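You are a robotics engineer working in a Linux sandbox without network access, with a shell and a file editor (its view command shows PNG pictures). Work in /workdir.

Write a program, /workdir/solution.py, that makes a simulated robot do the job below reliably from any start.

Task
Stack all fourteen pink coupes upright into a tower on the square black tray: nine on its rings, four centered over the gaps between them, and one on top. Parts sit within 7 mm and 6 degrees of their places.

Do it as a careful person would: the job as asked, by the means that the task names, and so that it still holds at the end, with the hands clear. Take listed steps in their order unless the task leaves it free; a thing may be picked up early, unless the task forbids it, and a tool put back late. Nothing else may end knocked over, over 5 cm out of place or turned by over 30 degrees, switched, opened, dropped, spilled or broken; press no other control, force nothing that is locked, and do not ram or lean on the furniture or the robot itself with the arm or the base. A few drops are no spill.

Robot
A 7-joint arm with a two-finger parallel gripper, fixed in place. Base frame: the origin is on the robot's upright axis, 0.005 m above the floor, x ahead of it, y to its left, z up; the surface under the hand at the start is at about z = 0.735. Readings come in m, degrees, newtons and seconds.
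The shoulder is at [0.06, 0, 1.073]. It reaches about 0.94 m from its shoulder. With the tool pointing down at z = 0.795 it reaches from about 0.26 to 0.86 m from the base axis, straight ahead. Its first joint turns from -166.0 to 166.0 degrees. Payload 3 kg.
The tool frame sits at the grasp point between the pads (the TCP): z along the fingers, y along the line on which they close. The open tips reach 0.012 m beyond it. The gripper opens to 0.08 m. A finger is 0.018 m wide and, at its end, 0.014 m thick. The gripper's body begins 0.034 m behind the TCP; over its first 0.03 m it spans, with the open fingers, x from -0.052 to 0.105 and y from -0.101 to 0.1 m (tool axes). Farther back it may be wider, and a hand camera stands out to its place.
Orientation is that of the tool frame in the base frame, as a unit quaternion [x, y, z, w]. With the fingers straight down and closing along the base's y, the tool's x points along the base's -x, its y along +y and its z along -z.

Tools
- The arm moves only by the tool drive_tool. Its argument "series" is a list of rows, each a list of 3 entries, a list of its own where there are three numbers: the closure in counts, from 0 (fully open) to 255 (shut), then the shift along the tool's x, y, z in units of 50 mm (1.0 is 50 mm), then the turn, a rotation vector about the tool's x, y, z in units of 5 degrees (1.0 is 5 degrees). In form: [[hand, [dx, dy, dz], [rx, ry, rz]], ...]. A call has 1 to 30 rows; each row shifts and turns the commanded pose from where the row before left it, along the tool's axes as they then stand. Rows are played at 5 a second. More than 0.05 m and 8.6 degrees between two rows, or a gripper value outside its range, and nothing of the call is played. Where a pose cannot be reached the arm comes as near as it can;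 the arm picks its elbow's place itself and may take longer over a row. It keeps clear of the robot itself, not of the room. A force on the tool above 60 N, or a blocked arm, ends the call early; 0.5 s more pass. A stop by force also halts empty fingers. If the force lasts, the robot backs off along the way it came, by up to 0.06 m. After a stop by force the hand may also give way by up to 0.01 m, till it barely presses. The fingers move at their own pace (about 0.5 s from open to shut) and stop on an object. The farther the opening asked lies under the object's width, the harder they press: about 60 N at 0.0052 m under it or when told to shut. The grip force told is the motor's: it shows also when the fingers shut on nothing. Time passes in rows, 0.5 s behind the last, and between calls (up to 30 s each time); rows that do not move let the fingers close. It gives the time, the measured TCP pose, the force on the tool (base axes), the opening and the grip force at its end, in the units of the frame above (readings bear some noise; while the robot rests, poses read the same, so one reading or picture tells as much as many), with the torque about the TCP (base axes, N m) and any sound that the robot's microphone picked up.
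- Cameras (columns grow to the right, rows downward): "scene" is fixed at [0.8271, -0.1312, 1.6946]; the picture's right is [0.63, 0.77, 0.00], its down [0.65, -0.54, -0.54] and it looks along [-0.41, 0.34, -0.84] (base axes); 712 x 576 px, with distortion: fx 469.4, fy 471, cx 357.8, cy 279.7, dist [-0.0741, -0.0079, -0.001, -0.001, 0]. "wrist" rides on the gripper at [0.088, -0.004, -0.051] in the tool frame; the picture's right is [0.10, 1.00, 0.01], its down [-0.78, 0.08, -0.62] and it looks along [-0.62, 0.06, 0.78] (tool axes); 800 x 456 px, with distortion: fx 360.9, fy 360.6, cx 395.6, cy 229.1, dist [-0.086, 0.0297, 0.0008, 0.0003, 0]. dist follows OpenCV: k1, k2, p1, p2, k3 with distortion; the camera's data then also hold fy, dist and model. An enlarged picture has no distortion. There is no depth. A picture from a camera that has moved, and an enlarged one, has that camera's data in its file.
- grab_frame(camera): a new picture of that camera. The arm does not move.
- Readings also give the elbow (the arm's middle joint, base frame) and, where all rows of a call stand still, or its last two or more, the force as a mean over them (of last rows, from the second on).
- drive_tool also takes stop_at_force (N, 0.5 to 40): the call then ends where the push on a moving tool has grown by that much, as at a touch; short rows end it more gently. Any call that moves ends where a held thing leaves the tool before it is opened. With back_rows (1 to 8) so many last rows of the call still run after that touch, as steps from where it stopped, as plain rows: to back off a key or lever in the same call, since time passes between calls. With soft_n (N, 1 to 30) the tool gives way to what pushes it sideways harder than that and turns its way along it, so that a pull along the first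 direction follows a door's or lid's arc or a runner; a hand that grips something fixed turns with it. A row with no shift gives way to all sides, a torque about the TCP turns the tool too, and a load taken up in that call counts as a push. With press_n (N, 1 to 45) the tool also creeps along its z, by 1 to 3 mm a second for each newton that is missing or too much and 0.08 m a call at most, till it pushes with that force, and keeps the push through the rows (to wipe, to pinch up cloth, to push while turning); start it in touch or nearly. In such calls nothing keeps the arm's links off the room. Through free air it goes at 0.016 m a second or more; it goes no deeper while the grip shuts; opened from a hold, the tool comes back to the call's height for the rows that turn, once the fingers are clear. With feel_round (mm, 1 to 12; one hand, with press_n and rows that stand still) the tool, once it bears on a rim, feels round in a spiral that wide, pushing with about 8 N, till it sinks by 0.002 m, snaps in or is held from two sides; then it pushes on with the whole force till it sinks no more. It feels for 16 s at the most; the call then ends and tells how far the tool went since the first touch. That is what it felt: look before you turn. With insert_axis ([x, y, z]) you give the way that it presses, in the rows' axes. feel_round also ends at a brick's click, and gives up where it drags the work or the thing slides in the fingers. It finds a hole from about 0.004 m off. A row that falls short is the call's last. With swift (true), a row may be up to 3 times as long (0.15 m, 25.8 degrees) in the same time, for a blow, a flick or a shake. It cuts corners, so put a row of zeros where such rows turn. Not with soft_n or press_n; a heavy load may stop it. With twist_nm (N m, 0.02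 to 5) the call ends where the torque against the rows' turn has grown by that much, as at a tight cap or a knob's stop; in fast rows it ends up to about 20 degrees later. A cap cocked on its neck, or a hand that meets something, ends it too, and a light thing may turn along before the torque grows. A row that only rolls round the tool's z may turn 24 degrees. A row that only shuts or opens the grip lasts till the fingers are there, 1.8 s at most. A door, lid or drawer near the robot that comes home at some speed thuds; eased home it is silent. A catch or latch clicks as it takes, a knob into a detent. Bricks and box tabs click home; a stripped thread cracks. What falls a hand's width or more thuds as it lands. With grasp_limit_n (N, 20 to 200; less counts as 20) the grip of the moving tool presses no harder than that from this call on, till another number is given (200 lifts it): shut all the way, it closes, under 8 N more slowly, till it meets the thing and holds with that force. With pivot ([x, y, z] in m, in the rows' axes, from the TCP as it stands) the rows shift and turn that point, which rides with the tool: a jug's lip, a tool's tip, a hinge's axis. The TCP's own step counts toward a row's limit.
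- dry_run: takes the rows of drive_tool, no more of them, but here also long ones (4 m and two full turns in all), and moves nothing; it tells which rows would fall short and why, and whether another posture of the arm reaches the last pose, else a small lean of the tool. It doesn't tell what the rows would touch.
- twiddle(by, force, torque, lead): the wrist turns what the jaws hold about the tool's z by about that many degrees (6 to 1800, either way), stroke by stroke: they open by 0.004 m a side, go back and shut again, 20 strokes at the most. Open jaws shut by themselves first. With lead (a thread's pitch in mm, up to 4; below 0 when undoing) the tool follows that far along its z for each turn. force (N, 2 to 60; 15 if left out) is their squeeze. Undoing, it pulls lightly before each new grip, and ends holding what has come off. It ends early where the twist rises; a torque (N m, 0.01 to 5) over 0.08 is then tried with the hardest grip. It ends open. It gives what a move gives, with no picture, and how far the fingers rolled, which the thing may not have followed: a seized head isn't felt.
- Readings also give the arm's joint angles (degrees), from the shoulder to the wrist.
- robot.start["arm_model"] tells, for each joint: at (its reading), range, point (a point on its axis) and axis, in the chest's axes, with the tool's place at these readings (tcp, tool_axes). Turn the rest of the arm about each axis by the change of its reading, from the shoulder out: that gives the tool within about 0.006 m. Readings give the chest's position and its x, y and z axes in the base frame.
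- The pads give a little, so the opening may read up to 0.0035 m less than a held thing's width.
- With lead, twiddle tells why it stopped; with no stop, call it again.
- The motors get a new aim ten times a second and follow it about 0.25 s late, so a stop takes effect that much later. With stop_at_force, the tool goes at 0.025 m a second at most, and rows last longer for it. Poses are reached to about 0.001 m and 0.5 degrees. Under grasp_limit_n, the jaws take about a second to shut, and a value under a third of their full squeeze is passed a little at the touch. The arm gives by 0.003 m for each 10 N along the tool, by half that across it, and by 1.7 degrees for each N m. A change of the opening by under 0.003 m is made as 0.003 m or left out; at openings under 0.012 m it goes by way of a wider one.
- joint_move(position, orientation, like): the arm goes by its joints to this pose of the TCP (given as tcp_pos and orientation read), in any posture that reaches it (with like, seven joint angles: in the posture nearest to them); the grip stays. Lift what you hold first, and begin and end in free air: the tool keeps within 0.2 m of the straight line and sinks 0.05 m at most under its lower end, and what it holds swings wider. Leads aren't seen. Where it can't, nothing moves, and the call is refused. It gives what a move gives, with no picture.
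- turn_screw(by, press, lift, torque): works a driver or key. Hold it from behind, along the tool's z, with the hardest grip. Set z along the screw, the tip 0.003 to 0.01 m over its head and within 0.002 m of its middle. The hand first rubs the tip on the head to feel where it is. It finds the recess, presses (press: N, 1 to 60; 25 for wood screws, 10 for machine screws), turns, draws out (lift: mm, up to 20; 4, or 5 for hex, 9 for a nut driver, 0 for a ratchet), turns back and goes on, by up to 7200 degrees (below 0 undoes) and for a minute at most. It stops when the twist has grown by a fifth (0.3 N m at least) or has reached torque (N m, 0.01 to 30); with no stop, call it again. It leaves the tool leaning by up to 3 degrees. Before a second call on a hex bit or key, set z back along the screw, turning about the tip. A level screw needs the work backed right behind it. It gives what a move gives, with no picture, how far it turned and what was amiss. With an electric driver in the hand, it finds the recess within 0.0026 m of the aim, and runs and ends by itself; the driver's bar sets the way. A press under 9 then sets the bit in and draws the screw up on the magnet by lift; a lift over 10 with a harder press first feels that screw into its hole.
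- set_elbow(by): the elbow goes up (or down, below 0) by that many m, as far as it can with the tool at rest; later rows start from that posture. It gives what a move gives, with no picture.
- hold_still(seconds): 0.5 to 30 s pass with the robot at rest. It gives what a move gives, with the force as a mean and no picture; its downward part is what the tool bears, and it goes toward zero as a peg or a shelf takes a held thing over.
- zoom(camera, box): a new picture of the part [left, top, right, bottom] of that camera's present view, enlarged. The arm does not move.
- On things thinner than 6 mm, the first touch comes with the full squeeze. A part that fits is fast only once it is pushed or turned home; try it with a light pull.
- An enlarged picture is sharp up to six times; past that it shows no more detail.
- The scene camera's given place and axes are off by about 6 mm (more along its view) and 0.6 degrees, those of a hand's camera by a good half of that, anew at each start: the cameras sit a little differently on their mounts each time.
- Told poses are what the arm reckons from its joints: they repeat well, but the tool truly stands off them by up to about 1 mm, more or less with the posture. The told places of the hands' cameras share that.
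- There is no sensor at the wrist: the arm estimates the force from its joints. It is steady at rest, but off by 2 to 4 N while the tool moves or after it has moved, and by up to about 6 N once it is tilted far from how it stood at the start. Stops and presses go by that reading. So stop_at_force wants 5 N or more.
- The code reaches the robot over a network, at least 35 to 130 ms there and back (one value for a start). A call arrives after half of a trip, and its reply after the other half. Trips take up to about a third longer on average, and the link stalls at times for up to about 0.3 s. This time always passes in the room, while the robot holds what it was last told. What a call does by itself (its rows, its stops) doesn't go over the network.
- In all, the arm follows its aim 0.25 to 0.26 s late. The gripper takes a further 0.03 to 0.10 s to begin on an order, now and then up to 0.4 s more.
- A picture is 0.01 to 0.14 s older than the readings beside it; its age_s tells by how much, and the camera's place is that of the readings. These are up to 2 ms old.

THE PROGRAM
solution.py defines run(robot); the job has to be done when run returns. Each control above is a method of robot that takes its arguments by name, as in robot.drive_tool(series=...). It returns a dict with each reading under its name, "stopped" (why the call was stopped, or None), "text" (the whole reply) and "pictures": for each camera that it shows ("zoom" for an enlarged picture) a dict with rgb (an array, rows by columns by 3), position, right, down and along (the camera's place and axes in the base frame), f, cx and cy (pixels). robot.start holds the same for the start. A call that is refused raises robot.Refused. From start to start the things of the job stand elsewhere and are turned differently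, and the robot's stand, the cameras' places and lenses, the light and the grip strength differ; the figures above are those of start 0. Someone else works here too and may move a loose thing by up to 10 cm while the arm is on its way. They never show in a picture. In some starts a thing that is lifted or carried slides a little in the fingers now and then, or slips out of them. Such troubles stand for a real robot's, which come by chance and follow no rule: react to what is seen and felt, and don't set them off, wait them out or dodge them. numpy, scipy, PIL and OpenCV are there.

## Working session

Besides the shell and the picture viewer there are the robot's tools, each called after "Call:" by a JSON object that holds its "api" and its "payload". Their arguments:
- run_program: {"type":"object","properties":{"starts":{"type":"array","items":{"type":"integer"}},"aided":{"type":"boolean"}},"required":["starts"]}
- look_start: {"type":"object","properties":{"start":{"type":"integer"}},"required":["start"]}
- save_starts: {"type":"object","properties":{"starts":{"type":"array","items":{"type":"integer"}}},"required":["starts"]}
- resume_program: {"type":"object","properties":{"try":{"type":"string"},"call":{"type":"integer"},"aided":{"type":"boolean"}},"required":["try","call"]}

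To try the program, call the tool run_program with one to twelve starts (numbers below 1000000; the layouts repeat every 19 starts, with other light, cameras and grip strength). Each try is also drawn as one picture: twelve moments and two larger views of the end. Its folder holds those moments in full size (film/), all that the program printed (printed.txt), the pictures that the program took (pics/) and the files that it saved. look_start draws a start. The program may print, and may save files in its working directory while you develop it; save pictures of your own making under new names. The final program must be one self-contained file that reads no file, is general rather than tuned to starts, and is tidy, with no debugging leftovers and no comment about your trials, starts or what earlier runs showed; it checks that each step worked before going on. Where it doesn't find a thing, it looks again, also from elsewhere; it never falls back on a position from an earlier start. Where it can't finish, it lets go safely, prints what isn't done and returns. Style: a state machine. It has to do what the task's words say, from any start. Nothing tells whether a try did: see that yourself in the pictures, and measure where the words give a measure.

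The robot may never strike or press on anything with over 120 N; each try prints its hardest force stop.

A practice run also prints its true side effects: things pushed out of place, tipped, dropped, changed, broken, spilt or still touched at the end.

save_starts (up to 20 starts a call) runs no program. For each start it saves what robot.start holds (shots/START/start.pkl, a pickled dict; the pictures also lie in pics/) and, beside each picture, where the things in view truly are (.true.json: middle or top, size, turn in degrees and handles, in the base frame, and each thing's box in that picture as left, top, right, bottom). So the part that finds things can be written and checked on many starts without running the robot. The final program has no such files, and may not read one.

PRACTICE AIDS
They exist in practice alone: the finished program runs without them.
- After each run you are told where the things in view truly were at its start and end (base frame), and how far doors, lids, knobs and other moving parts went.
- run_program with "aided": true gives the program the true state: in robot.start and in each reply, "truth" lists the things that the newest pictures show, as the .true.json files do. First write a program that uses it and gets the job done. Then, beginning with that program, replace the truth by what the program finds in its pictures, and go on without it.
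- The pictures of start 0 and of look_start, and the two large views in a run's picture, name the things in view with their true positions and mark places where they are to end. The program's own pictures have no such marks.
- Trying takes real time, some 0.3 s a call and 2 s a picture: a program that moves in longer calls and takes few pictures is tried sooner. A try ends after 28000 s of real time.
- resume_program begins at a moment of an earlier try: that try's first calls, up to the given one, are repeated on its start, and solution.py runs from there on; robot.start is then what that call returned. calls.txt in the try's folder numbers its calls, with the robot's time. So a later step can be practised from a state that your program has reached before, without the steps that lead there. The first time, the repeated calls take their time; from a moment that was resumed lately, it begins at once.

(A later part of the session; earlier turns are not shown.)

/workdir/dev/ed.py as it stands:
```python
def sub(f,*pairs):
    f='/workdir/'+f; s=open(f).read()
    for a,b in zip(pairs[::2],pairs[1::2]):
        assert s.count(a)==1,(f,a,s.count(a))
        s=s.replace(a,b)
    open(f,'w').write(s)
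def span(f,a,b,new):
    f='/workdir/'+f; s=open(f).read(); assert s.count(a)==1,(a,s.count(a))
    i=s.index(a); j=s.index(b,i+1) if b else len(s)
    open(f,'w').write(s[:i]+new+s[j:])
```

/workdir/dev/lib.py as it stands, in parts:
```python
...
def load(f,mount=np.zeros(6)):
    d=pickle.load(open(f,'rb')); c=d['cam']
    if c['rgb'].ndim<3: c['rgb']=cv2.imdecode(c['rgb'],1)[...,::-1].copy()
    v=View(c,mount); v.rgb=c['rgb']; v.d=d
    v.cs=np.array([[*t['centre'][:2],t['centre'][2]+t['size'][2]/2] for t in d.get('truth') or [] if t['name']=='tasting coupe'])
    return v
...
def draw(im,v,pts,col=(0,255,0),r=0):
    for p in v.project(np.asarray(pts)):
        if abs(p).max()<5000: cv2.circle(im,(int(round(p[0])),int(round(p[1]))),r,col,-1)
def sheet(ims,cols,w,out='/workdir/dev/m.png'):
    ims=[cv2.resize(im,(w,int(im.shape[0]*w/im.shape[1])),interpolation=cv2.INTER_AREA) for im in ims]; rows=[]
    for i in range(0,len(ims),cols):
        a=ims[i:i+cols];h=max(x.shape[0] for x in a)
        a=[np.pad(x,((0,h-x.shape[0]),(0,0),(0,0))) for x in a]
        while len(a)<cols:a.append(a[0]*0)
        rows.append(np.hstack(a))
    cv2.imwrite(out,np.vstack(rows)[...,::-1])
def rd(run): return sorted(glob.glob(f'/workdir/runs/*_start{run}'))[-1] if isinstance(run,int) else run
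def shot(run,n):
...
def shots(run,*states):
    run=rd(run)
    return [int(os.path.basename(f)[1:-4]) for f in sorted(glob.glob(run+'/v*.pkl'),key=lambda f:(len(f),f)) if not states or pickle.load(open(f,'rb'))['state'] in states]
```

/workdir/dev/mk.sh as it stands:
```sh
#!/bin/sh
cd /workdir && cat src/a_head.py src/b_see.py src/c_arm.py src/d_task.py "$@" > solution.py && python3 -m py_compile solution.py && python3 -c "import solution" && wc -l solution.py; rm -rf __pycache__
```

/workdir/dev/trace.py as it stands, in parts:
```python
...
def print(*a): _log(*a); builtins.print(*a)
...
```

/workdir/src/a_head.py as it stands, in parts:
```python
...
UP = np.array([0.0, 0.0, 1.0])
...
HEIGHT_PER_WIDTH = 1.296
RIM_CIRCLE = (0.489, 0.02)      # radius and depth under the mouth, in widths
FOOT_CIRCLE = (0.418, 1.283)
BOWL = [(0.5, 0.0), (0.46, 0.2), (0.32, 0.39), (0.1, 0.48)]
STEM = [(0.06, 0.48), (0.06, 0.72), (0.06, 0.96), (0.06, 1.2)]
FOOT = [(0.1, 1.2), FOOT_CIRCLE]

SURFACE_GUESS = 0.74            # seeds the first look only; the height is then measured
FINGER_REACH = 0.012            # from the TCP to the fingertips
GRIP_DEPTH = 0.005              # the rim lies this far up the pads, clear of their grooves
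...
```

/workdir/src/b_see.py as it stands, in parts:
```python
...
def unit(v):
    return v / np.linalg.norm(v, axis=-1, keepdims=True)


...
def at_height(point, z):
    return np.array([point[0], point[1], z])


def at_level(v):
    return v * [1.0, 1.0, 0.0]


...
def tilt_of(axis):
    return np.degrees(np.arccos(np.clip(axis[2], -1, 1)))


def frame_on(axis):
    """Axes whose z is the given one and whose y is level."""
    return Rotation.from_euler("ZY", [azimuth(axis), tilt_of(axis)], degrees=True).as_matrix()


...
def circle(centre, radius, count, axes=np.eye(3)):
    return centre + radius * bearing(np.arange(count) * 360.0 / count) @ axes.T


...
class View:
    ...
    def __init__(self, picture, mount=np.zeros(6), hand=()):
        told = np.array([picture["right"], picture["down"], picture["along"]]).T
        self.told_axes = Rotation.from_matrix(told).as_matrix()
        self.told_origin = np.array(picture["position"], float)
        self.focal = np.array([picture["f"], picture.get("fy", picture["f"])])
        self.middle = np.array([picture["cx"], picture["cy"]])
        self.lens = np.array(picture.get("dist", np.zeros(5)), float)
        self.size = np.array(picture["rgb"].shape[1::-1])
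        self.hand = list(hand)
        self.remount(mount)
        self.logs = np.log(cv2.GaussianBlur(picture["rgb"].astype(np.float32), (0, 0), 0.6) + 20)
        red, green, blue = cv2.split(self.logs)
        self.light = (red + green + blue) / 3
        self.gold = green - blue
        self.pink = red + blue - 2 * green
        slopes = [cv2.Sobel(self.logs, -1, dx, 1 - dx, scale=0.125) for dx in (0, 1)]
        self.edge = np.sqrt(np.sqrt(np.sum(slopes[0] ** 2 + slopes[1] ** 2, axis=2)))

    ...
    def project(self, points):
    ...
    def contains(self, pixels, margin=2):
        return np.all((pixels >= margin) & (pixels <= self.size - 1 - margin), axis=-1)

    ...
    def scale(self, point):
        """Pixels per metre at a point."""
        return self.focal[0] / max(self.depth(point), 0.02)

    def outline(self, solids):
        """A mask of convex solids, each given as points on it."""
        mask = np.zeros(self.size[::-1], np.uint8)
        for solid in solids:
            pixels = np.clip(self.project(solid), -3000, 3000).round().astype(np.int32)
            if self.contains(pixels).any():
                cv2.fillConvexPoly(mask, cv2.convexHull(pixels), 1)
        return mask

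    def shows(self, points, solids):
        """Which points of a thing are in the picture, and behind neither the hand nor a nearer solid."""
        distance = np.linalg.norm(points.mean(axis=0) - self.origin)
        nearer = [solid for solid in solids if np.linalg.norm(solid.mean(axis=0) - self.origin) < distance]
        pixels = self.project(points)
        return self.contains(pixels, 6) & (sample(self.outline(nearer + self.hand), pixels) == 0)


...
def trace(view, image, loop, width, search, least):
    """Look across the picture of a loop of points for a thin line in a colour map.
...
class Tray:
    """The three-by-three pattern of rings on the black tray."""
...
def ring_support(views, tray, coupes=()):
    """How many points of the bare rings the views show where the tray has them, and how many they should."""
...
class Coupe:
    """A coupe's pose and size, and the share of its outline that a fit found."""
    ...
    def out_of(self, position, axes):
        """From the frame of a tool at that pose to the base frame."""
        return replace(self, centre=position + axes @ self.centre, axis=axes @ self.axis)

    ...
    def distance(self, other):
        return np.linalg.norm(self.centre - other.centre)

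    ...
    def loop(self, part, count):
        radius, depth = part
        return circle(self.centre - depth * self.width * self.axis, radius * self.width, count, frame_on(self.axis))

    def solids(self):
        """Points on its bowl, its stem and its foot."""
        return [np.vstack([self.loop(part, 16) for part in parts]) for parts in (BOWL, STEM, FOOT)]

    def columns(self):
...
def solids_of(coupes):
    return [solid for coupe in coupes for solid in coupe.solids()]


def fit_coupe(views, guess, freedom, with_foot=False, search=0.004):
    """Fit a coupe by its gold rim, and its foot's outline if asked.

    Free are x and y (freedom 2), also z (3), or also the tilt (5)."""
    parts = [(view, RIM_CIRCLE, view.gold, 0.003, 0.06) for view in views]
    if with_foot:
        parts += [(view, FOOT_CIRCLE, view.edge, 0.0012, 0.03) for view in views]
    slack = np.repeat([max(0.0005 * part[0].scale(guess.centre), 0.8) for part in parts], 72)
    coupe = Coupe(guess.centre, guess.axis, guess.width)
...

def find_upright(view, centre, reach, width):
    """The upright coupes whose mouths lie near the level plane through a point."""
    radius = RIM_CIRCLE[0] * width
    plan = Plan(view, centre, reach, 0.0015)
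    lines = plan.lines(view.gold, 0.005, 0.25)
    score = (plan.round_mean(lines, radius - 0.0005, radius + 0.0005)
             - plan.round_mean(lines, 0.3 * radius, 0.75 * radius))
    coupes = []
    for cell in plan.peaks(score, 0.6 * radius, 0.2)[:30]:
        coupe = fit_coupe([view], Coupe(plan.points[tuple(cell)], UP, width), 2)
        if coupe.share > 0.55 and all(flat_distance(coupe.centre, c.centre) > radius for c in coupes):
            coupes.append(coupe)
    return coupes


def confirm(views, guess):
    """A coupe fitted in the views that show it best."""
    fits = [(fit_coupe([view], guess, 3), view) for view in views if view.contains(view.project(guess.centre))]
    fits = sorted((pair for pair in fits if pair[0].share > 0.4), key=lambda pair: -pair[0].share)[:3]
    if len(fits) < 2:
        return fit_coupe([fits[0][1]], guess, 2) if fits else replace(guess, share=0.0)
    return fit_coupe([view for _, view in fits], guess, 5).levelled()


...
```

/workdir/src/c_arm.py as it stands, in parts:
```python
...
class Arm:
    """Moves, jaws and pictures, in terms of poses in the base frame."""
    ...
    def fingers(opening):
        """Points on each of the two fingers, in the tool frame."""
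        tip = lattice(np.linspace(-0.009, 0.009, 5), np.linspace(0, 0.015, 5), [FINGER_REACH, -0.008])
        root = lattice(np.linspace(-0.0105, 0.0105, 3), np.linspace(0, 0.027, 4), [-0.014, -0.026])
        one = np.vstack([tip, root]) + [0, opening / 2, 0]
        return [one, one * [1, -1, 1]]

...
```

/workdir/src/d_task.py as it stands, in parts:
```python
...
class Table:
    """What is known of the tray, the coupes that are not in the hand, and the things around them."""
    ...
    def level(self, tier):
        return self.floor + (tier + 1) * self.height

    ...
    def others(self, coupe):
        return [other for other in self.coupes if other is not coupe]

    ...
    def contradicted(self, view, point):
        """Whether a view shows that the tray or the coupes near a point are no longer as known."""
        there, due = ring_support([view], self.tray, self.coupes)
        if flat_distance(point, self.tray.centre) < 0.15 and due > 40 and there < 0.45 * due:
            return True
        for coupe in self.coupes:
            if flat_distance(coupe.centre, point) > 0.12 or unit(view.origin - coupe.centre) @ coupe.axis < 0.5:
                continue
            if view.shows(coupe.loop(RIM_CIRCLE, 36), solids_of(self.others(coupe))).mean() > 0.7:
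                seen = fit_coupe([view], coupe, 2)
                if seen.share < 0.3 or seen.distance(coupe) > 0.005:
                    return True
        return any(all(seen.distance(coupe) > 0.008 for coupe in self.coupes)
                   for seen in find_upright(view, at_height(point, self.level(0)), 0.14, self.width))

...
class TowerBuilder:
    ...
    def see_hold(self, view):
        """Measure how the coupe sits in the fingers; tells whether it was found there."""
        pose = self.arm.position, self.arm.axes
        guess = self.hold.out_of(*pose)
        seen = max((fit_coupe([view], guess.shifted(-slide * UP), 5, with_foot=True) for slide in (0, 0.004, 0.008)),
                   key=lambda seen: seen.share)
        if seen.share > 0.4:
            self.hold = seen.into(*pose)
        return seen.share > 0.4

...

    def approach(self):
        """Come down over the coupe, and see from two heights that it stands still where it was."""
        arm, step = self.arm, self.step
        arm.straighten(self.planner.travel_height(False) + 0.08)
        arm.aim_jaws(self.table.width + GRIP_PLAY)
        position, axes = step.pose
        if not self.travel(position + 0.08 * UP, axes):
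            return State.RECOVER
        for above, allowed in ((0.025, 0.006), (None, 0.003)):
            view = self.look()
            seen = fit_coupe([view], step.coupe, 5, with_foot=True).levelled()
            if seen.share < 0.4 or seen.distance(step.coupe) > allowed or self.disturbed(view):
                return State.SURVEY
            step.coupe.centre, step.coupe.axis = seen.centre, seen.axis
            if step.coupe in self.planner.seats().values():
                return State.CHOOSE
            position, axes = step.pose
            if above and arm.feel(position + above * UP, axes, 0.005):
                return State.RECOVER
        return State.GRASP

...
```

```bash
cd /workdir/dev; grep -h HOLD ../runs/010_start41/log.txt | cut -c13- | paste - - - - | head; cat > t9.py <<'EOF'
from lib import *
ims=[]
for run,n in ((41,59),(41,66),(41,283),(31,260)):
    v=shot(run,n); im=cv2.resize(v.rgb,None,fx=1,fy=1)
    g=Coupe(-.005*UP,-UP,v.hold.width).out_of(v.d['p'],v.d['R'])
    f=fit_coupe([v],g,5,True)
    for part,img,w,l in ((RIM_CIRCLE,v.gold,.003,.06),(FOOT_CIRCLE,v.edge,.0012,.03)):
        draw(im,v,g.loop(part,72),(0,0,255),1)
        found,_,good=trace(v,img,f.loop(part,72),w,.0015,l)
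        for p in found[good]: cv2.circle(im,(int(p[0]),int(p[1])),1,(0,255,0),-1)
    t=v.table; point=v.target.centre
    print(run,n,ring_support([v],t.tray,t.coupes))
    for c in t.coupes:
        sh=v.shows(c.loop(RIM_CIRCLE,36),solids_of(t.others(c))); f=fit_coupe([v],c,2)
        if sh.mean()>.7: print('  ',sh.mean().round(2),round(f.share,2),round(f.distance(c)*1000,1),round(unit(v.origin-c.centre)[2],2))
    print('  new',[(float(round(s.share,2)),float(round(min(s.distance(c) for c in t.coupes)*1000,1))) for s in find_upright(v,at_height(point,t.level(0)),.14,t.width)])
    ims.append(im)
sheet(ims,2,800)
EOF
python3 t9.py
```

```text
[ 3.6 -0.9 -8.4] [ 0.9 -0.3] 0.95	[ 2.6 -1.  -7.3] [ 0.8 -0.4] 0.94	[ 2.7 -1.  -7.4] [ 0.8 -0.5] 0.95	[ 3.  -0.9 -7.6] [ 0.8 -0.5] 0.80
[ 4.7 -0.5 -8.8] [ 0.4 -1.3] 0.72	[ 1.8 -0.  -6.5] [0.4 0.1] 0.91	[ 0.1 -0.1 -5.1] [ 0.5 -0.1] 0.81	[ 1.7  0.1 -7.4] [1.3 0.3] 0.89
[ 1.8 -0.7 -7.3] [ 1.3 -0. ] 0.89	[ 2.1 -0.6 -7.5] [ 0.8 -0.3] 0.75	[ 2.8 -0.6 -7.3] [ 0.9 -0.5] 0.88	[ 3.6 -0.6 -8. ] [ 0.9 -0.4] 0.89
[ 3.  -0.8 -7.3] [ 0.9 -0.4] 0.92	[ 1.7 -0.1 -5.8] [0.7 0.1] 0.87	[ 2.4  0.1 -6.6] [0.8 0.2] 0.91	[ 2.8  0.  -8.6] [0.8 0.4] 0.95
[ 2.9 -0.2 -8.6] [0.8 0.4] 0.97	[ 2.9 -0.1 -8.1] [1.1 0.1] 0.88	[ 2.8 -0.4 -8.1] [1.1 0.1] 0.87	[ 1.7 -0.7 -6.5] [0.8 0.2] 0.84
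[ 2.  -1.  -6.7] [ 0.8 -0. ] 0.90	[ 1.3 -1.  -5.1] [ 0.8 -0.3] 0.86	[ 1.3 -0.4 -6.1] [ 0.7 -0.2] 0.84	[ 1.1 -0.6 -6.1] [ 0.8 -0.2] 0.79
[ 1.  -0.3 -5.6] [ 0.9 -0.2] 0.85	[ 1.9 -1.  -6.5] [ 0.8 -0.3] 0.83	[ 0.6 -0.1 -5.5] [0.7 0.1] 0.91	[ 1.1  0.2 -5.8] [0.6 0.1] 0.84
[ 1.5 -0.4 -5.4] [ 0.6 -0. ] 0.83	[ 0.9  0.3 -5. ] [0.7 0. ] 0.81	[ 2.1 -0.5 -6.1] [ 0.7 -0.4] 0.84	
41 59 (np.int64(155), np.int64(155))
   0.86 0.74 0.2 0.98
  new [(0.77, 0.8)]
41 66 (np.int64(41), np.int64(45))
  new [(0.82, 1.0), (0.58, 66.0)]
41 283 (0, 0)
   0.86 0.89 1.0 0.9
   1.0 0.96 0.7 0.86
   1.0 0.71 0.5 0.95
   1.0 0.62 0.4 0.74
   0.72 0.24 0.1 0.79
  new [(0.94, 0.6), (0.89, 1.1), (0.64, 0.4), (0.68, 0.6)]
31 260 (0, 0)
   1.0 0.65 0.3 0.93
   1.0 0.86 0.4 0.86
   0.92 0.88 0.2 0.88
   0.72 0.28 0.3 0.78
   1.0 0.53 1.2 0.74
  new [(0.86, 0.5), (0.88, 0.2), (0.67, 0.5), (0.56, 1.4)]
```

View /workdir/dev/m.png

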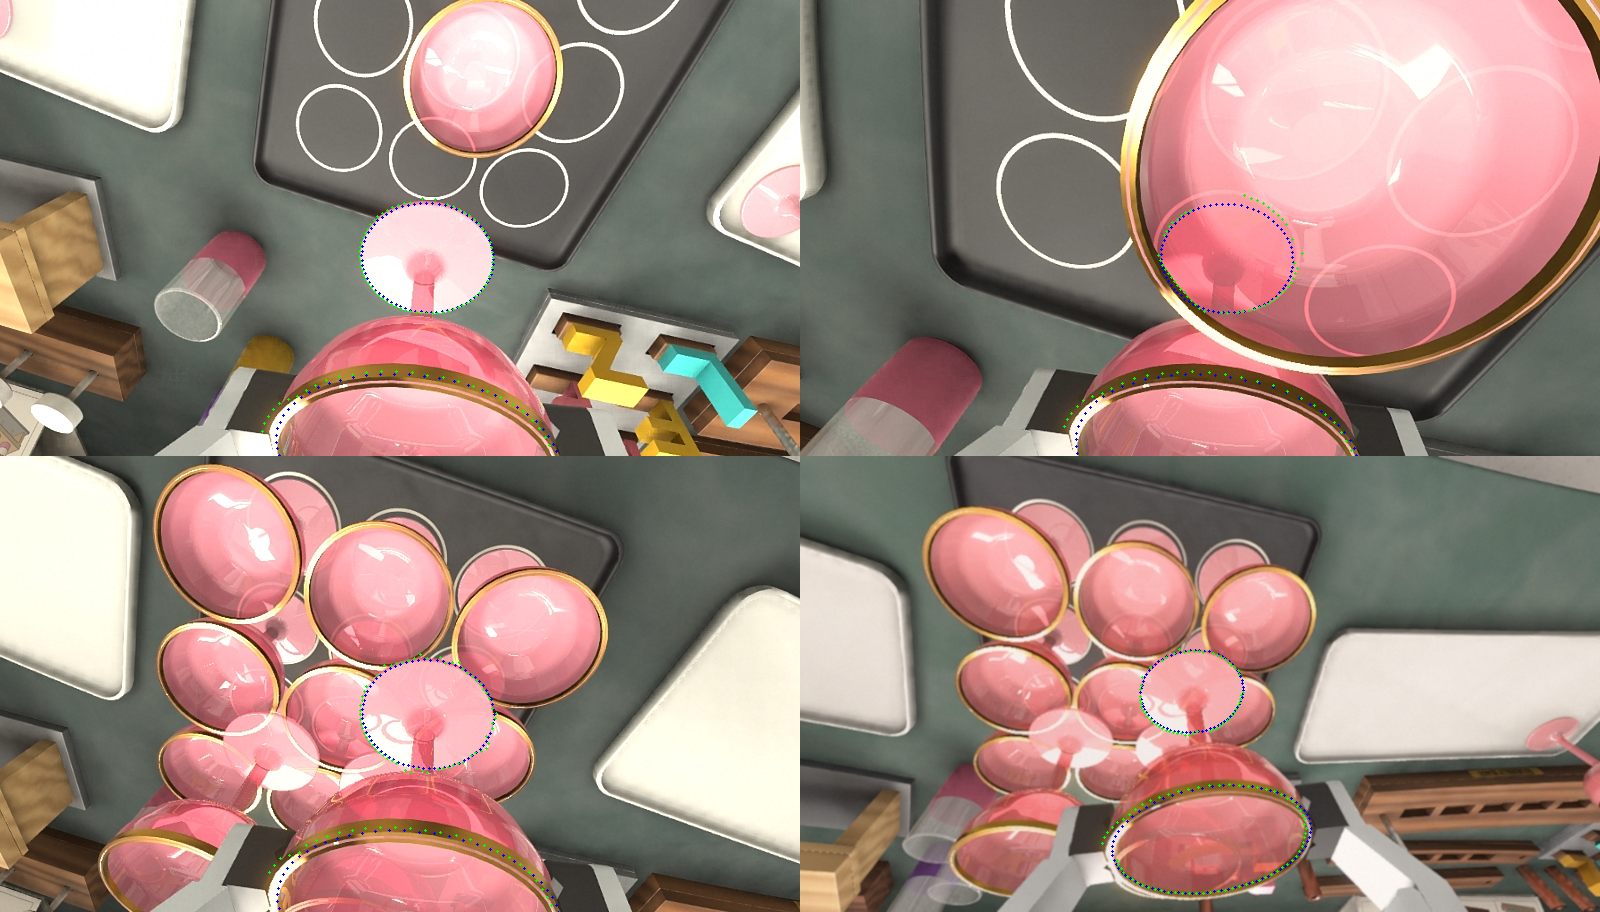

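```bash
cd /workdir/dev; for s in 10 13 8 31 42; do echo $s $(grep -h HOLD ../runs/010_start$s/log.txt | sed 's/.*True \[//; s/\].*//' | awk '{print $3}'); done
python3 - <<'EOF'
from ed import *
span('src/b_see.py','def fit_coupe','def find_upright','''def fit_coupe(views, guess, free, with_foot=False, search=0.004):
    """Fit the free ones of a coupe's x, y, z and two tilts to its gold rim, and to its foot's outline if asked."""
    parts = [(view, RIM_CIRCLE, view.gold, 0.003, 0.06) for view in views]
    if with_foot:
        parts += [(view, FOOT_CIRCLE, view.edge, 0.0012, 0.03) for view in views]
    slack = np.repeat([max(0.0005 * part[0].scale(guess.centre), 0.8) for part in parts], 72)
    coupe = guess
    for reach in (search, search / 2, 0.0015):
        loops = [coupe.loop(part[1], 72) for part in parts]
        traces = [trace(view, image, loop, width, reach, least)
                  for (view, _, image, width, least), loop in zip(parts, loops)]
        good = np.concatenate([traced[2] for traced in traces])
        if good.sum() < 12:
            return replace(guess, share=0.0)
        hinges = frame_on(coupe.axis)[:, :2] / coupe.width

        def misses(x):
            turn = Rotation.from_rotvec(hinges @ x[3:]).as_matrix()
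            moved = [(loop - coupe.centre) @ turn.T + coupe.centre + x[:3] for loop in loops]
            return np.concatenate([np.sum((part[0].project(loop) - found) * across, axis=1)
                                   for part, loop, (found, across, _) in zip(parts, moved, traces)]) / slack

        x = np.zeros(5)
        start = misses(x)
        slope = np.column_stack([(misses(1e-5 * e) - start) / 1e-5 for e in np.eye(5)[free]])
        for softness in (4, 2, 1, 1):
            weight = good / (1 + ((start + slope @ x[free]) / softness) ** 2)
            x[free] = np.linalg.lstsq(slope * weight[:, None], -start * weight, rcond=1e-3)[0]
        x = np.clip(x, -0.012, 0.012)
        good &= np.abs(misses(x)) < 1.5
        coupe = Coupe(coupe.centre + x[:3], Rotation.from_rotvec(hinges @ x[3:]).apply(coupe.axis), coupe.width)
    framed = sum(part[0].contains(part[0].project(loop), 6).sum() for part, loop in zip(parts, loops))
    return replace(coupe, share=good.sum() / max(framed, 0.6 * len(good)))


''')
import re
for f in ('src/b_see.py','src/d_task.py'):
    s=open('/workdir/'+f).read()
    s=s.replace(', 5, with_foot',', FREE, with_foot').replace('guess, 5)','guess, FREE)').replace('guess, 3)','guess, SHIFT)').replace('guess, 2)','guess, LEVEL)').replace('coupe, 2)','coupe, LEVEL)').replace('width), 2)','width), LEVEL)')
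    open('/workdir/'+f,'w').write(s)
sub('src/a_head.py','''
SURFACE_GUESS''','''
# What a fit may change, out of a coupe's x, y, z and two tilts.
LEVEL, SHIFT, PINCHED, FREE = [0, 1], [0, 1, 2], [2, 3, 4], [0, 1, 2, 3, 4]

SURFACE_GUESS''')
EOF
grep -n 'fit_coupe(' ../src/*.py | cut -c1-170
cat > t10.py <<'EOF'
import lib
from lib import *
data=[]
for run in (13,31,8,10,41,42):
    for n in shots(run,'set_down')[:28]:
        v=shot(run,n); p,R=v.d['p'],v.d['R']
        if tilt_of(-R[:,2])>4: continue
        t=min([t for t in v.d['truth'] if t['name']=='tasting coupe'],key=lambda t:np.linalg.norm(t['centre']-p+.035*UP))
        b=cv2.GaussianBlur(v.rgb.astype(np.float32),(0,0),.6)/150
        sl=[cv2.Sobel(b,-1,dx,1-dx,scale=.125) for dx in (0,1)]; v.edge2=np.sqrt(np.sqrt(np.sum(sl[0]**2+sl[1]**2,axis=2)))
        v.logs=v.pink=v.light=v.rgb=v.d['cam']=None
        data.append((run,v,np.array(t['centre']),t['tilt']))
def ev(free,tag):
    E=[];runs=[]
    for run,v,c,tl in data:
        p,R=v.d['p'],v.d['R']; g=Coupe(-.005*UP,-UP,v.hold.width).out_of(p,R)
        f=fit_coupe([v],g,free,True) if free else g
        mid=(f.centre+f.foot)/2; H=HEIGHT_PER_WIDTH*f.width
        E.append([*((mid-c)@R*1000),*np.degrees(f.axis@R)[:2],f.share]); runs.append(run)
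    E=np.array(E); runs=np.array(runs); print(tag,free,'mean',E.mean(0),'sd',E.std(0),'min',E[:,-1].min().round(2),'x by run',np.array([E[runs==r,0].mean() for r in sorted(set(runs))]),'z',np.array([E[runs==r,2].mean() for r in sorted(set(runs))]))
ev(None,'nominal'); ev(FREE,'log'); ev(PINCHED,'log')
for d in data: d[1].edge=d[1].edge2
ev(FREE,'lin'); ev(PINCHED,'lin')
for rc in ((.495,.02),(.495,.028),(.489,.028)):
    lib.RIM_CIRCLE=rc; ev(FREE,rc); ev(PINCHED,rc)
EOF
python3 t10.py
```

```text
10 -4.7 -5.5 -5.4 -5.4 -4.8 -4.6 -5. -5. -4.8 -5.6 -5.2 -5.2 -4.2 -4.6 -4.6 -4.9 -4.8 -5.3 -4.5 -4.2 -4.2 -1.7 -4.9 -4.7 -4.3 -3.8 -4.6 -4.8 -5. -5. -3.6 -3.8 -5.1 -4.9 -5.3 -5.5 -5.3 -5.7
13 -6.4 -6.3 -4.7 -5.1 -6.1 -6.3 -7.6 -7.9 -5.6 -5.4 -6.9 -7. -5.8 -6. -5.5 -5.9 -5.1 -6.1 -5.8 -6.8 -5.6 -6.3 -5.4 -4.1 -3.1 -7.4 -7. -5.6 -3.7 -2.7
8 -4.4 -4.3 -5.1 -5.3 -5.6 -5.5 -4.9 -4.5 -4.8 -5.2 -5.5 -5.4 -4.9 -5.3 -5.3 -5.2 -5.1 -5.2 -4.7 -4.7 -6.6 -6.5 -4.8 -4.7 -4.3 -4.2 -4.2
31 -5.5 -6. -4.9 -4.5 -6.1 -5.6 -4.8 -4.8 -5.7 -6.3 -4.7 -4.4 -5.4 -5.4 -4.8 -4.9 -6.1 -6.8 -3.2 -4.8 -4.6 -4.6 -4.9 -4.5 -4.2 -4.9 -4.9 1.3
42 -4.9 -4.8 -6.3 -5.4 -6.1 -6.5 -6.6 -5.5 -5.6 -5.3 -5.9 -5.5 -6.3 -5.7 -4.8 -6. -6. -6.2 -6.1 -5.3 -4.1 -5.8 -4.7 -6. -4.9 -6.4 -4.9 -5.5
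../src/b_see.py:386:def fit_coupe(views, guess, free, with_foot=False, search=0.004):
../src/b_see.py:430:        coupe = fit_coupe([view], Coupe(plan.points[tuple(cell)], UP, width), LEVEL)
../src/b_see.py:438:    fits = [(fit_coupe([view], guess, SHIFT), view) for view in views if view.contains(view.project(guess.centre))]
../src/b_see.py:441:        return fit_coupe([fits[0][1]], guess, LEVEL) if fits else replace(guess, share=0.0)
../src/b_see.py:442:    return fit_coupe([view for _, view in fits], guess, FREE).levelled()
../src/d_task.py:55:                seen = fit_coupe([view], coupe, LEVEL)
../src/d_task.py:278:        seen = max((fit_coupe([view], guess.shifted(-slide * UP), FREE, with_foot=True) for slide in (0, 0.004, 0.008)),
../src/d_task.py:378:            seen = fit_coupe([view], step.coupe, FREE, with_foot=True).levelled()
../src/d_task.py:440:            stayed, clinging = (fit_coupe([view], step.coupe.shifted(lift * UP), FREE, with_foot=True, search=0.006)
nominal None mean [ 0.04 -0.01 -0.5   0.   -0.    0.  ] sd [0.81 0.48 0.82 0.   0.   0.  ] min 0.0 x by run [ 0.08  0.1   0.74 -0.08 -0.64  0.11] z [-0.24 -0.63 -0.21  0.13 -0.48 -1.55]
log [0, 1, 2, 3, 4] mean [ 0.5  -0.46 -1.16  0.72 -0.12  0.86] sd [0.85 0.84 1.11 0.29 0.33 0.05] min 0.73 x by run [ 0.13  0.03  1.26 -0.13  0.97  0.67] z [-0.39 -0.37 -1.39  0.04 -2.47 -2.19]
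log [2, 3, 4] mean [-0.37 -0.14 -0.36  0.62  0.21  0.8 ] sd [0.77 0.58 0.69 0.26 0.35 0.07] min 0.61 x by run [-0.28 -0.28  0.29 -0.58 -0.95 -0.33] z [-0.15 -0.2  -0.3   0.27 -0.48 -1.28]
lin [0, 1, 2, 3, 4] mean [ 0.32 -0.45 -0.98  0.68 -0.11  0.87] sd [0.75 0.81 0.97 0.26 0.32 0.05] min 0.71 x by run [ 0.05 -0.01  0.97 -0.17  0.71  0.31] z [-0.35 -0.34 -1.05  0.06 -2.15 -1.86]
lin [2, 3, 4] mean [-0.35 -0.15 -0.36  0.6   0.22  0.82] sd [0.75 0.57 0.68 0.25 0.35 0.07] min 0.63 x by run [-0.26 -0.27  0.3  -0.55 -0.93 -0.33] z [-0.15 -0.19 -0.29  0.27 -0.46 -1.26]
(0.495, 0.02) [0, 1, 2, 3, 4] mean [ 0.12 -0.47 -0.92  0.47 -0.13  0.86] sd [0.86 0.84 1.14 0.3  0.35 0.05] min 0.72 x by run [-0.31 -0.34  0.93 -0.58  0.69  0.25] z [-0.11 -0.1  -1.18  0.33 -2.31 -1.93]
(0.495, 0.02) [2, 3, 4] mean [-0.24 -0.15 -0.49  0.43  0.23  0.81] sd [0.74 0.57 0.72 0.29 0.35 0.07] min 0.62 x by run [-0.15 -0.11  0.39 -0.42 -0.83 -0.27] z [-0.15 -0.27 -0.58  0.28 -0.73 -1.41]
(0.495, 0.028) [0, 1, 2, 3, 4] mean [ 0.21 -0.48 -1.26  0.27 -0.13  0.86] sd [0.74 0.83 0.95 0.26 0.34 0.05] min 0.72 x by run [ 0.02 -0.09  0.83 -0.25  0.55  0.19] z [-0.68 -0.64 -1.3  -0.29 -2.4  -2.1 ]
(0.495, 0.028) [2, 3, 4] mean [-0.12 -0.16 -0.9   0.25  0.24  0.81] sd [0.74 0.57 0.68 0.27 0.35 0.07] min 0.62 x by run [-0.03 -0.02  0.53 -0.31 -0.69 -0.14] z [-0.61 -0.7  -0.97 -0.22 -1.11 -1.72]
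(0.489, 0.028) [0, 1, 2, 3, 4] mean [ 0.43 -0.46 -1.34  0.48 -0.11  0.87] sd [0.66 0.8  0.81 0.24 0.31 0.05] min 0.7 x by run [0.38 0.25 0.91 0.14 0.61 0.29] z [-0.91 -0.88 -1.23 -0.55 -2.29 -2.05]
(0.489, 0.028) [2, 3, 4] mean [-0.23 -0.16 -0.76  0.41  0.23  0.82] sd [0.75 0.57 0.64 0.26 0.35 0.07] min 0.62 x by run [-0.14 -0.17  0.43 -0.43 -0.79 -0.19] z [-0.59 -0.62 -0.69 -0.22 -0.85 -1.56]
```

```bash
cd /workdir/dev; cat > t11.py <<'EOF'
from lib import *
for run in (13,31,8,10):
    for n in shots(run,'set_down'):
        d=pickle.load(open(f'{rd(run)}/v{n:03d}.pkl','rb')); p,R=d['p'],d['R']
        if tilt_of(-R[:,2])<4: continue
        t=min([t for t in d['truth'] if t['name']=='tasting coupe'],key=lambda t:np.linalg.norm(t['centre']-p+.035*UP))
        print(run,n,round(tilt_of(-R[:,2])),(np.array(t['centre'])+t['size'][2]/2*UP-p)@R*1000,t['tilt'],d['opening'],round(d['hold'][2],4))
EOF
python3 t11.py; grep -B9 -A4 'left the tool' ../runs/010_start1[03]/log.txt | cut -c28-200; grep -A22 '(0, 0, 2)' ../runs/010_start31/log.txt | cut -c1-150
```

```text
13 298 8 [-0.12 -0.36 -5.27] 0 0.0611 0.0615
13 301 8 [-0.55  0.02 -5.12] 0 0.0611 0.0615
31 322 24 [ 0.07  0.37 -3.76] 0 0.0598 0.0604
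8 247 8 [-1.11  0.32 -3.88] 0 0.0544 0.0548
8 250 7 [-0.28  0.48 -4.09] 1 0.0544 0.0548
8 277 8 [ 0.27 -0.14 -3.87] 0 0.0527 0.0548
10 265 8 [-0.98 -0.11 -4.4 ] 0 0.0544 0.0547
10 268 7 [-0.09  0.32 -3.82] 1 0.0544 0.0547
10 281 16 [-1.37  0.54 -3.67] 1 0.054 0.0547
10 284 16 [-1.54  0.1  -3.31] 1 0.054 0.0547
-  #340 drive t593 [114.7 855.1 832.8] F [0.4, -0.8, 0.4] op 0.0662 0.1 q [ 82  69   9  51 -26  40  36] 
-  #341 pic
-  fit [113.  852.6 812.2] t1 s0.81 d [-0.5 -1.1 -0.1]
-GRASP
-  #342 drive t596 [114.3 854.6 808.2] F [0.3, -0.3, -0.1] op 0.0662 0.1 q [ 83  72   8  48 -26  40  36] 
-  #343 drive t597 [114.3 854.6 808.3] F [0.3, -0.4, -0.1] op 0.0536 17.4 q [ 83  72   8  48 -26  40  36] 
-CARRY
-  destination cpu 1.0 ('[665.5 326.7 811.1] t0 s0.86', None, 'merit 11.0 twist 22 lean 24')
-  TRUE tasting coupe [-0.084, 0.983, 0.76] 86
:  #344 drive t601 [157.8 812.6 977.7] F [0.2, -0.2, -1.3] op 0.0187 0.0 q [ 76  45  11  72 -24  42  34] stopped in row 9: the held thing left the tool; the commanded pose i
-RECOVER
-  TRUE tasting coupe [-0.086, 0.98, 0.76] 86
-  #345 drive t602 [157.8 812.7 977.9] F [-0.1, 0.1, -1.5] op 0.0623 0.1 q [ 76  45  11  72 -24  42  34] 
-SURVEY

-  #243 pic
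-  fit [604.2 -30.3 832.2] t0 s0.86 d [-0.4 -0.3  1. ]
-GRASP
-  #244 drive t427 [604.1 -30.1 827.5] F [2.6, 1.7, -0.6] op 0.0731 0.1 q [  0  24  -2 124  -9  37 -44] 
-  #245 drive t429 [604.2 -30.1 827.6] F [2.4, 1.8, -0.6] op 0.0609 17.0 q [  0  24  -2 124  -9  37 -44] 
-CARRY
-  destination cpu 0.1 ('[406.  249.6 912.1] t0 s0.00', (-0.5, -0.5, 1), 'merit 9.8 twist 44 lean 8')
-  TRUE tasting coupe [0.667, -0.016, 0.781] 86
-  TRUE tasting coupe [0.679, -0.098, 0.793] 0
:  #246 drive t430 [603.4 -30.4 925.8] F [1.5, -0.7, 0.2] op 0.0524 0.0 q [ -1  13  -1 124  -8  48 -46] stopped in row 5: the held thing left the tool; the commanded pose is
-RECOVER
-  TRUE tasting coupe [0.679, 0.035, 0.781] 86
-  #247 drive t431 [603.4 -30.5 925.9] F [1.4, -0.9, -1.9] op 0.0693 0.0 q [ -1  13  -1 124  -8  48 -46] 
-SURVEY
  destination cpu 0.0 ('[464.6 449.9 984. ] t0 s0.00', (0, 0, 2), 'merit 11.0 twist 2 lean 24')
  #321 drive t523 [ 465.3  450.  1007.6] F [0.5, 1.1, 0.5] op 0.0598 18.8 q [ 50   6  -2 130   4  20  -5] 
SET_DOWN
  #322 pic
  HOLD True [-5.5  0.1  1.3] [-27.6  -0.3] 0.64
  #323 drive t524 [ 460.6  446.  1007.6] F [-0.6, -1.4, 0.2] op 0.0598 18.5 q [ 50   5  -2 134   2  13  -4] 
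  #324 drive t528 [461.1 446.7 981.8] F [1.3, 0.2, 2.4] op 0.0598 18.6 q [ 49   8  -1 135   5   9  -6] stopped in row 16: the force on the tool change
RELEASE
  #325 drive t529 [461.1 446.7 981.7] F [1.4, 0.1, 1.6] op 0.0688 0.2 q [ 49   8  -1 135   5   9  -6] 
  TRUE tasting coupe [0.463, 0.448, 0.945] 0
  #326 drive t530 [ 461.5  445.8 1001.5] F [1.3, -0.8, -1.1] op 0.0688 0.0 q [ 49   5  -1 134   4  12  -5] 
  #327 pic
  fit [462.7 447.7 984.2] t1 s0.81 d [-1.8 -2.2  0.2]
  fit [ 470.8  443.4 1002.3] t5 s0.12 d [ 6.2 -6.5 -1.7]
SURVEY
  #328 drive t534 [ 685.4  115.9 1119.6] F [0.2, 0.3, -0.7] op 0.0688 0.0 q [ 26  14 -18  93   5  73  -5] 
  #329 pic
  #330 drive t535 [ 586.5  193.4 1119.5] F [1.6, 1.7, -0.9] op 0.0688 0.0 q [ 32   0 -12 111   0  69  -3] 
  #331 pic
  #332 drive t537 [ 492.8  269.4 1118.7] F [2.2, 1.1, 0.0] op 0.0688 0.0 q [ 38  -8  -6 121  -1  67  -2] 
  #333 pic
  #334 drive t539 [ 408.1  349.4 1118.8] F [0.7, 0.4, 0.7] op 0.0688 0.0 q [ 48 -11  -2 124  -1  67  -2] 
  #335 pic
```

```bash
cd /workdir/dev; cat >> lib.py <<'EOF'
def fallen_sets():
    out=[]
    for s in (26,31,32):
        r=f'/workdir/runs/008_start{s}'; mount,tc,yaw,pitch=pickle.load(open(r+'/cal.pkl','rb'))
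        vs=[load(f,mount) for f in sorted(glob.glob(r+'/f*_after.pkl'))]
        for v in vs: v.hand=[x@v.d['R'].T+v.d['p'] for x in Arm.fingers(.08)]
        out.append((r,vs,Table(Tray(tc,yaw,pitch))))
    for r,a in (('/workdir/runs/010_start13',247),('/workdir/runs/010_start10',345)):
        vs=[shot(r,n) for n in [n for n in shots(r,'survey') if n>a][:7]]; out.append((r,vs,vs[0].table))
    return out
def truths(vs):
    T={}
    for v in vs:
        for t in v.d['truth']:
            if t['name']=='tasting coupe' and all(np.linalg.norm(np.array(k)-t['centre'])>.01 for k in T): T[tuple(t['centre'])]=t
    return list(T.values())
def crop(im,v,p,half=.075,size=260):
    c=v.project(np.array(p)); s=half*v.scale(np.array(p))
    M=np.array([[2*s/size,0,c[0]-s],[0,2*s/size,c[1]-s]])
    return cv2.warpAffine(im,M,(size,size),flags=cv2.WARP_INVERSE_MAP|cv2.INTER_CUBIC)
EOF
cat > t12.py <<'EOF'
from lib import *
ims=[]
for r,vs,t in fallen_sets():
    for c in truths(vs):
        if c['tilt']>3:
            print(r,c); p=np.array(c['centre'])
            w=sorted(vs,key=lambda v:-unit(p-v.origin)@v.axes[:,2])[:5]
            ims+=[crop(v.rgb,v,p) for v in w]
sheet(ims,5,260)
EOF
python3 t12.py
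```

```text
/workdir/runs/008_start26 {'name': 'tasting coupe', 'centre': [0.132, 0.653, 0.767], 'size': [0.058, 0.058, 0.075], 'yaw': -5.0, 'tilt': 86, 'foot_top_z': [0.724, 0.811]}
/workdir/runs/008_start31 {'name': 'tasting coupe', 'centre': [0.7, 0.16, 0.778], 'size': [0.06, 0.06, 0.078], 'yaw': 24.0, 'tilt': 86, 'foot_top_z': [0.737, 0.82]}
/workdir/runs/008_start32 {'name': 'tasting coupe', 'centre': [0.295, 0.511, 0.781], 'size': [0.062, 0.062, 0.08], 'yaw': 17.0, 'tilt': 86, 'foot_top_z': [0.736, 0.827]}
/workdir/runs/010_start13 {'name': 'tasting coupe', 'centre': [0.679, 0.035, 0.781], 'size': [0.062, 0.062, 0.08], 'yaw': 69.0, 'tilt': 86, 'foot_top_z': [0.738, 0.825]}
/workdir/runs/010_start10 {'name': 'tasting coupe', 'centre': [-0.086, 0.98, 0.76], 'size': [0.055, 0.055, 0.071], 'yaw': -129.0, 'tilt': 86, 'foot_top_z': [0.719, 0.801]}
```

View /workdir/dev/m.png

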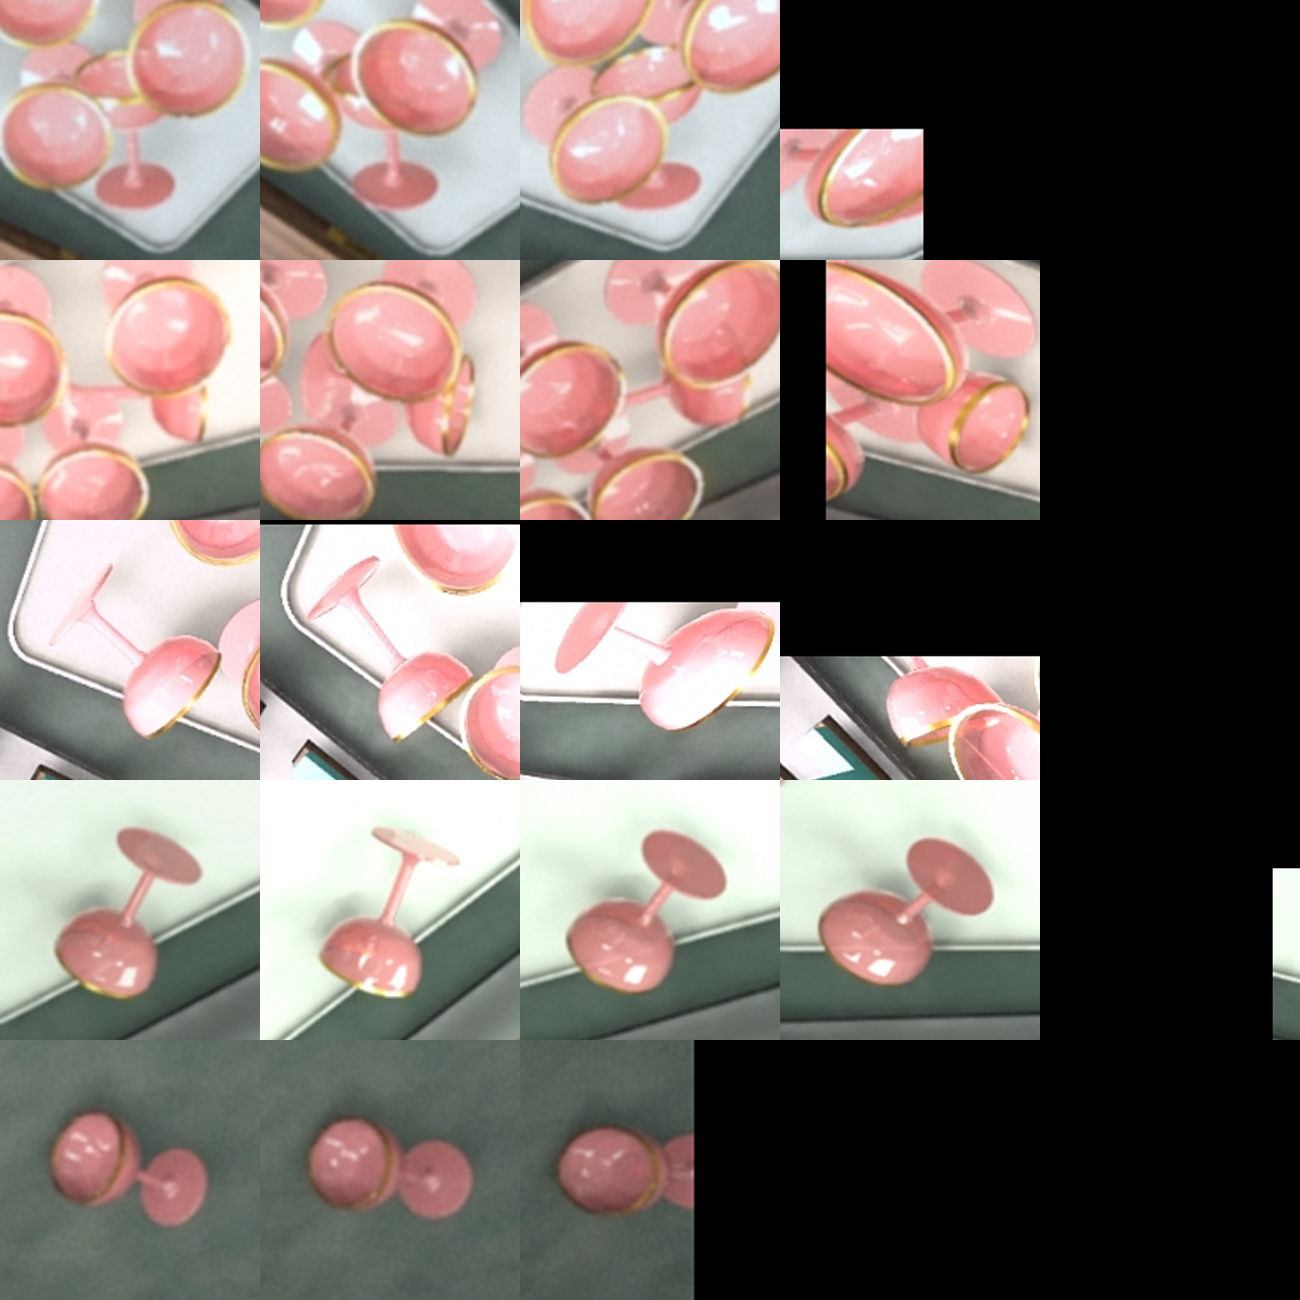

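```bash
cd /workdir/dev; python3 - <<'EOF'
from ed import *
span('src/b_see.py','def fit_coupe','        good = np.concatenate','''def fit_coupe(views, guess, free, whole=False, search=0.004):
    """Fit the free ones of a coupe's x, y, z and two tilts to its gold rim, or to its whole outline as well."""
    coupe = guess
    for reach in (search, search / 2, 0.0015):
        parts = [(view, coupe.loop(RIM_CIRCLE, 72), view.gold, 0.003, 0.06) for view in views]
        if whole:
            bowl, _, foot = coupe.solids(48)
            parts += [(view, view.contour(solid, 72), view.edge, 0.0012, 0.03)
                      for view in views for solid in (bowl, foot)]
        loops = [part[1] for part in parts]
        slack = np.repeat([max(0.0005 * part[0].scale(coupe.centre), 0.8) for part in parts], 72)
        traces = [trace(view, image, loop, width, reach, least) for view, loop, image, width, least in parts]
''')
sub('src/b_see.py','''    def outline(self, solids):''','''    def contour(self, solid, count):
        """A loop of points along the outline that a convex solid shows."""
        corners = cv2.convexHull(self.project(solid).astype(np.float32), returnPoints=False).ravel()
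        loop = solid[np.append(corners, corners[0])]
        way = np.append(0, np.cumsum(np.linalg.norm(np.diff(self.project(loop), axis=0), axis=1)))
        return np.column_stack([np.interp(np.arange(count) * way[-1] / count, way, values) for values in loop.T])

    def outline(self, solids):''',
'''    def solids(self):
        """Points on its bowl, its stem and its foot."""
        return [np.vstack([self.loop(part, 16) for part in parts]) for parts in (BOWL, STEM, FOOT)]
''','''    def solids(self, count=16):
        """Points on its bowl, its stem and its foot."""
        ring = circle(0, 1, count, frame_on(self.axis))
        return [self.centre + self.width * np.vstack([radius * ring - depth * self.axis for radius, depth in parts])
                for parts in (BOWL, STEM, FOOT)]
''',
'''        self.logs = np.log(cv2.GaussianBlur(picture["rgb"].astype(np.float32), (0, 0), 0.6) + 20)
''','''        smooth = cv2.GaussianBlur(picture["rgb"].astype(np.float32), (0, 0), 0.6)
        self.logs = np.log(smooth + 20)
''','cv2.Sobel(self.logs, -1, dx, 1 - dx, scale=0.125)','cv2.Sobel(smooth, -1, dx, 1 - dx, scale=1 / 1200)')
s=open('/workdir/src/d_task.py').read().replace('with_foot=True','whole=True'); open('/workdir/src/d_task.py','w').write(s)
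sub('src/a_head.py','RIM_CIRCLE = (0.489, 0.02)      #','RIM_CIRCLE = (0.49, 0.024)      #')
EOF
cat > t13.py <<'EOF'
import lib
from lib import *
# radial profile by carving: for each depth, the largest radius whose circle stays within the traced outline
data=[]
for run in (13,31,8,10,41,42):
    ns=shots(run,'set_down')
    for n in ns[0:6:2]+{31:[322],10:[281,265],8:[247],13:[298]}.get(run,[]):
        v=shot(run,n); p,R=v.d['p'],v.d['R']
        g=Coupe(p-.0047*R[:,2],UP,v.hold.width); data.append((v,g))
    for n in shots(run,'approach')[0:4]:
        v=shot(run,n); g=fit_coupe([v],replace(v.target,centre=at_height(v.target.centre,v.table.level(0)+.0006)),LEVEL); data.append((v,g))
ds=np.array([0,.06,.12,.2,.28,.35,.41,.46,.5,.53])
r0=np.array([.5,.5,.485,.46,.42,.37,.31,.24,.16,.08])
for it,reach in enumerate((.003,.002,.0015,.001)):
    lib.BOWL=list(zip(r0,ds)); rows=[]
    for v,g in data:
        L=v.contour(g.solids(96)[0],144); found,across,good=trace(v,v.edge,L,.0012,reach,.05); good&=v.shows(L,[]) if False else good
        d=(g.centre-L)@g.axis/g.width; rad=unit(at_level(L-g.centre))
        e=np.sum((found-v.project(L))*across,1); k=np.sum((v.project(L+1e-4*g.width*rad)-v.project(L))*across,1)/1e-4
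        s=v.scale(g.centre)*g.width
        rows+=[(d[i],e[i]/s,k[i]/s) for i in np.where(good)[0]]
    rows=np.array(rows); B=np.array([np.interp(rows[:,0],ds,e) for e in np.eye(len(ds))]).T*rows[:,2:]
    x=least_squares(lambda x:np.r_[B@x-rows[:,1],.5*x],np.zeros(len(ds)),loss='soft_l1',f_scale=.005).x
    r0=r0+x; print(np.round(r0*1000),np.round(np.abs(B).sum(0)),np.median(np.abs(B@x-rows[:,1])))
ims=[]
for v,g in [data[i] for i in (11,0,4,5,28,22)]:
    im=v.rgb.copy()
    for s in g.solids(48): draw(im,v,v.contour(s,72),(0,0,255),0)
    ims.append(crop(im,v,g.centre-.025*UP,.05,500))
sheet(ims,3,500)
EOF
python3 t13.py
```

```text
[495. 496. 488. 467. 431. 394. 313. 275. 187.  25.] [1678.  635.  341.  550.  387.  317.   85.   14.    4.    1.] 0.011768917720247183
[494. 499. 486. 472. 431. 400. 313. 262. 187.  25.] [1586.  439.  434.  464.  279.  516.   16.   43.    5.    0.] 0.010540949732176137
[494. 499. 487. 472. 435. 399. 324. 266. 191.  25.] [1473.  561.  216.  591.  138.  592.   12.   21.    6.    0.] 0.010115892629357665
[496. 500. 488. 475. 431. 402. 330. 265. 191.  25.] [1404.  502.  166.  445.  227.  435.   12.   22.    6.    0.] 0.008597884805376158
```

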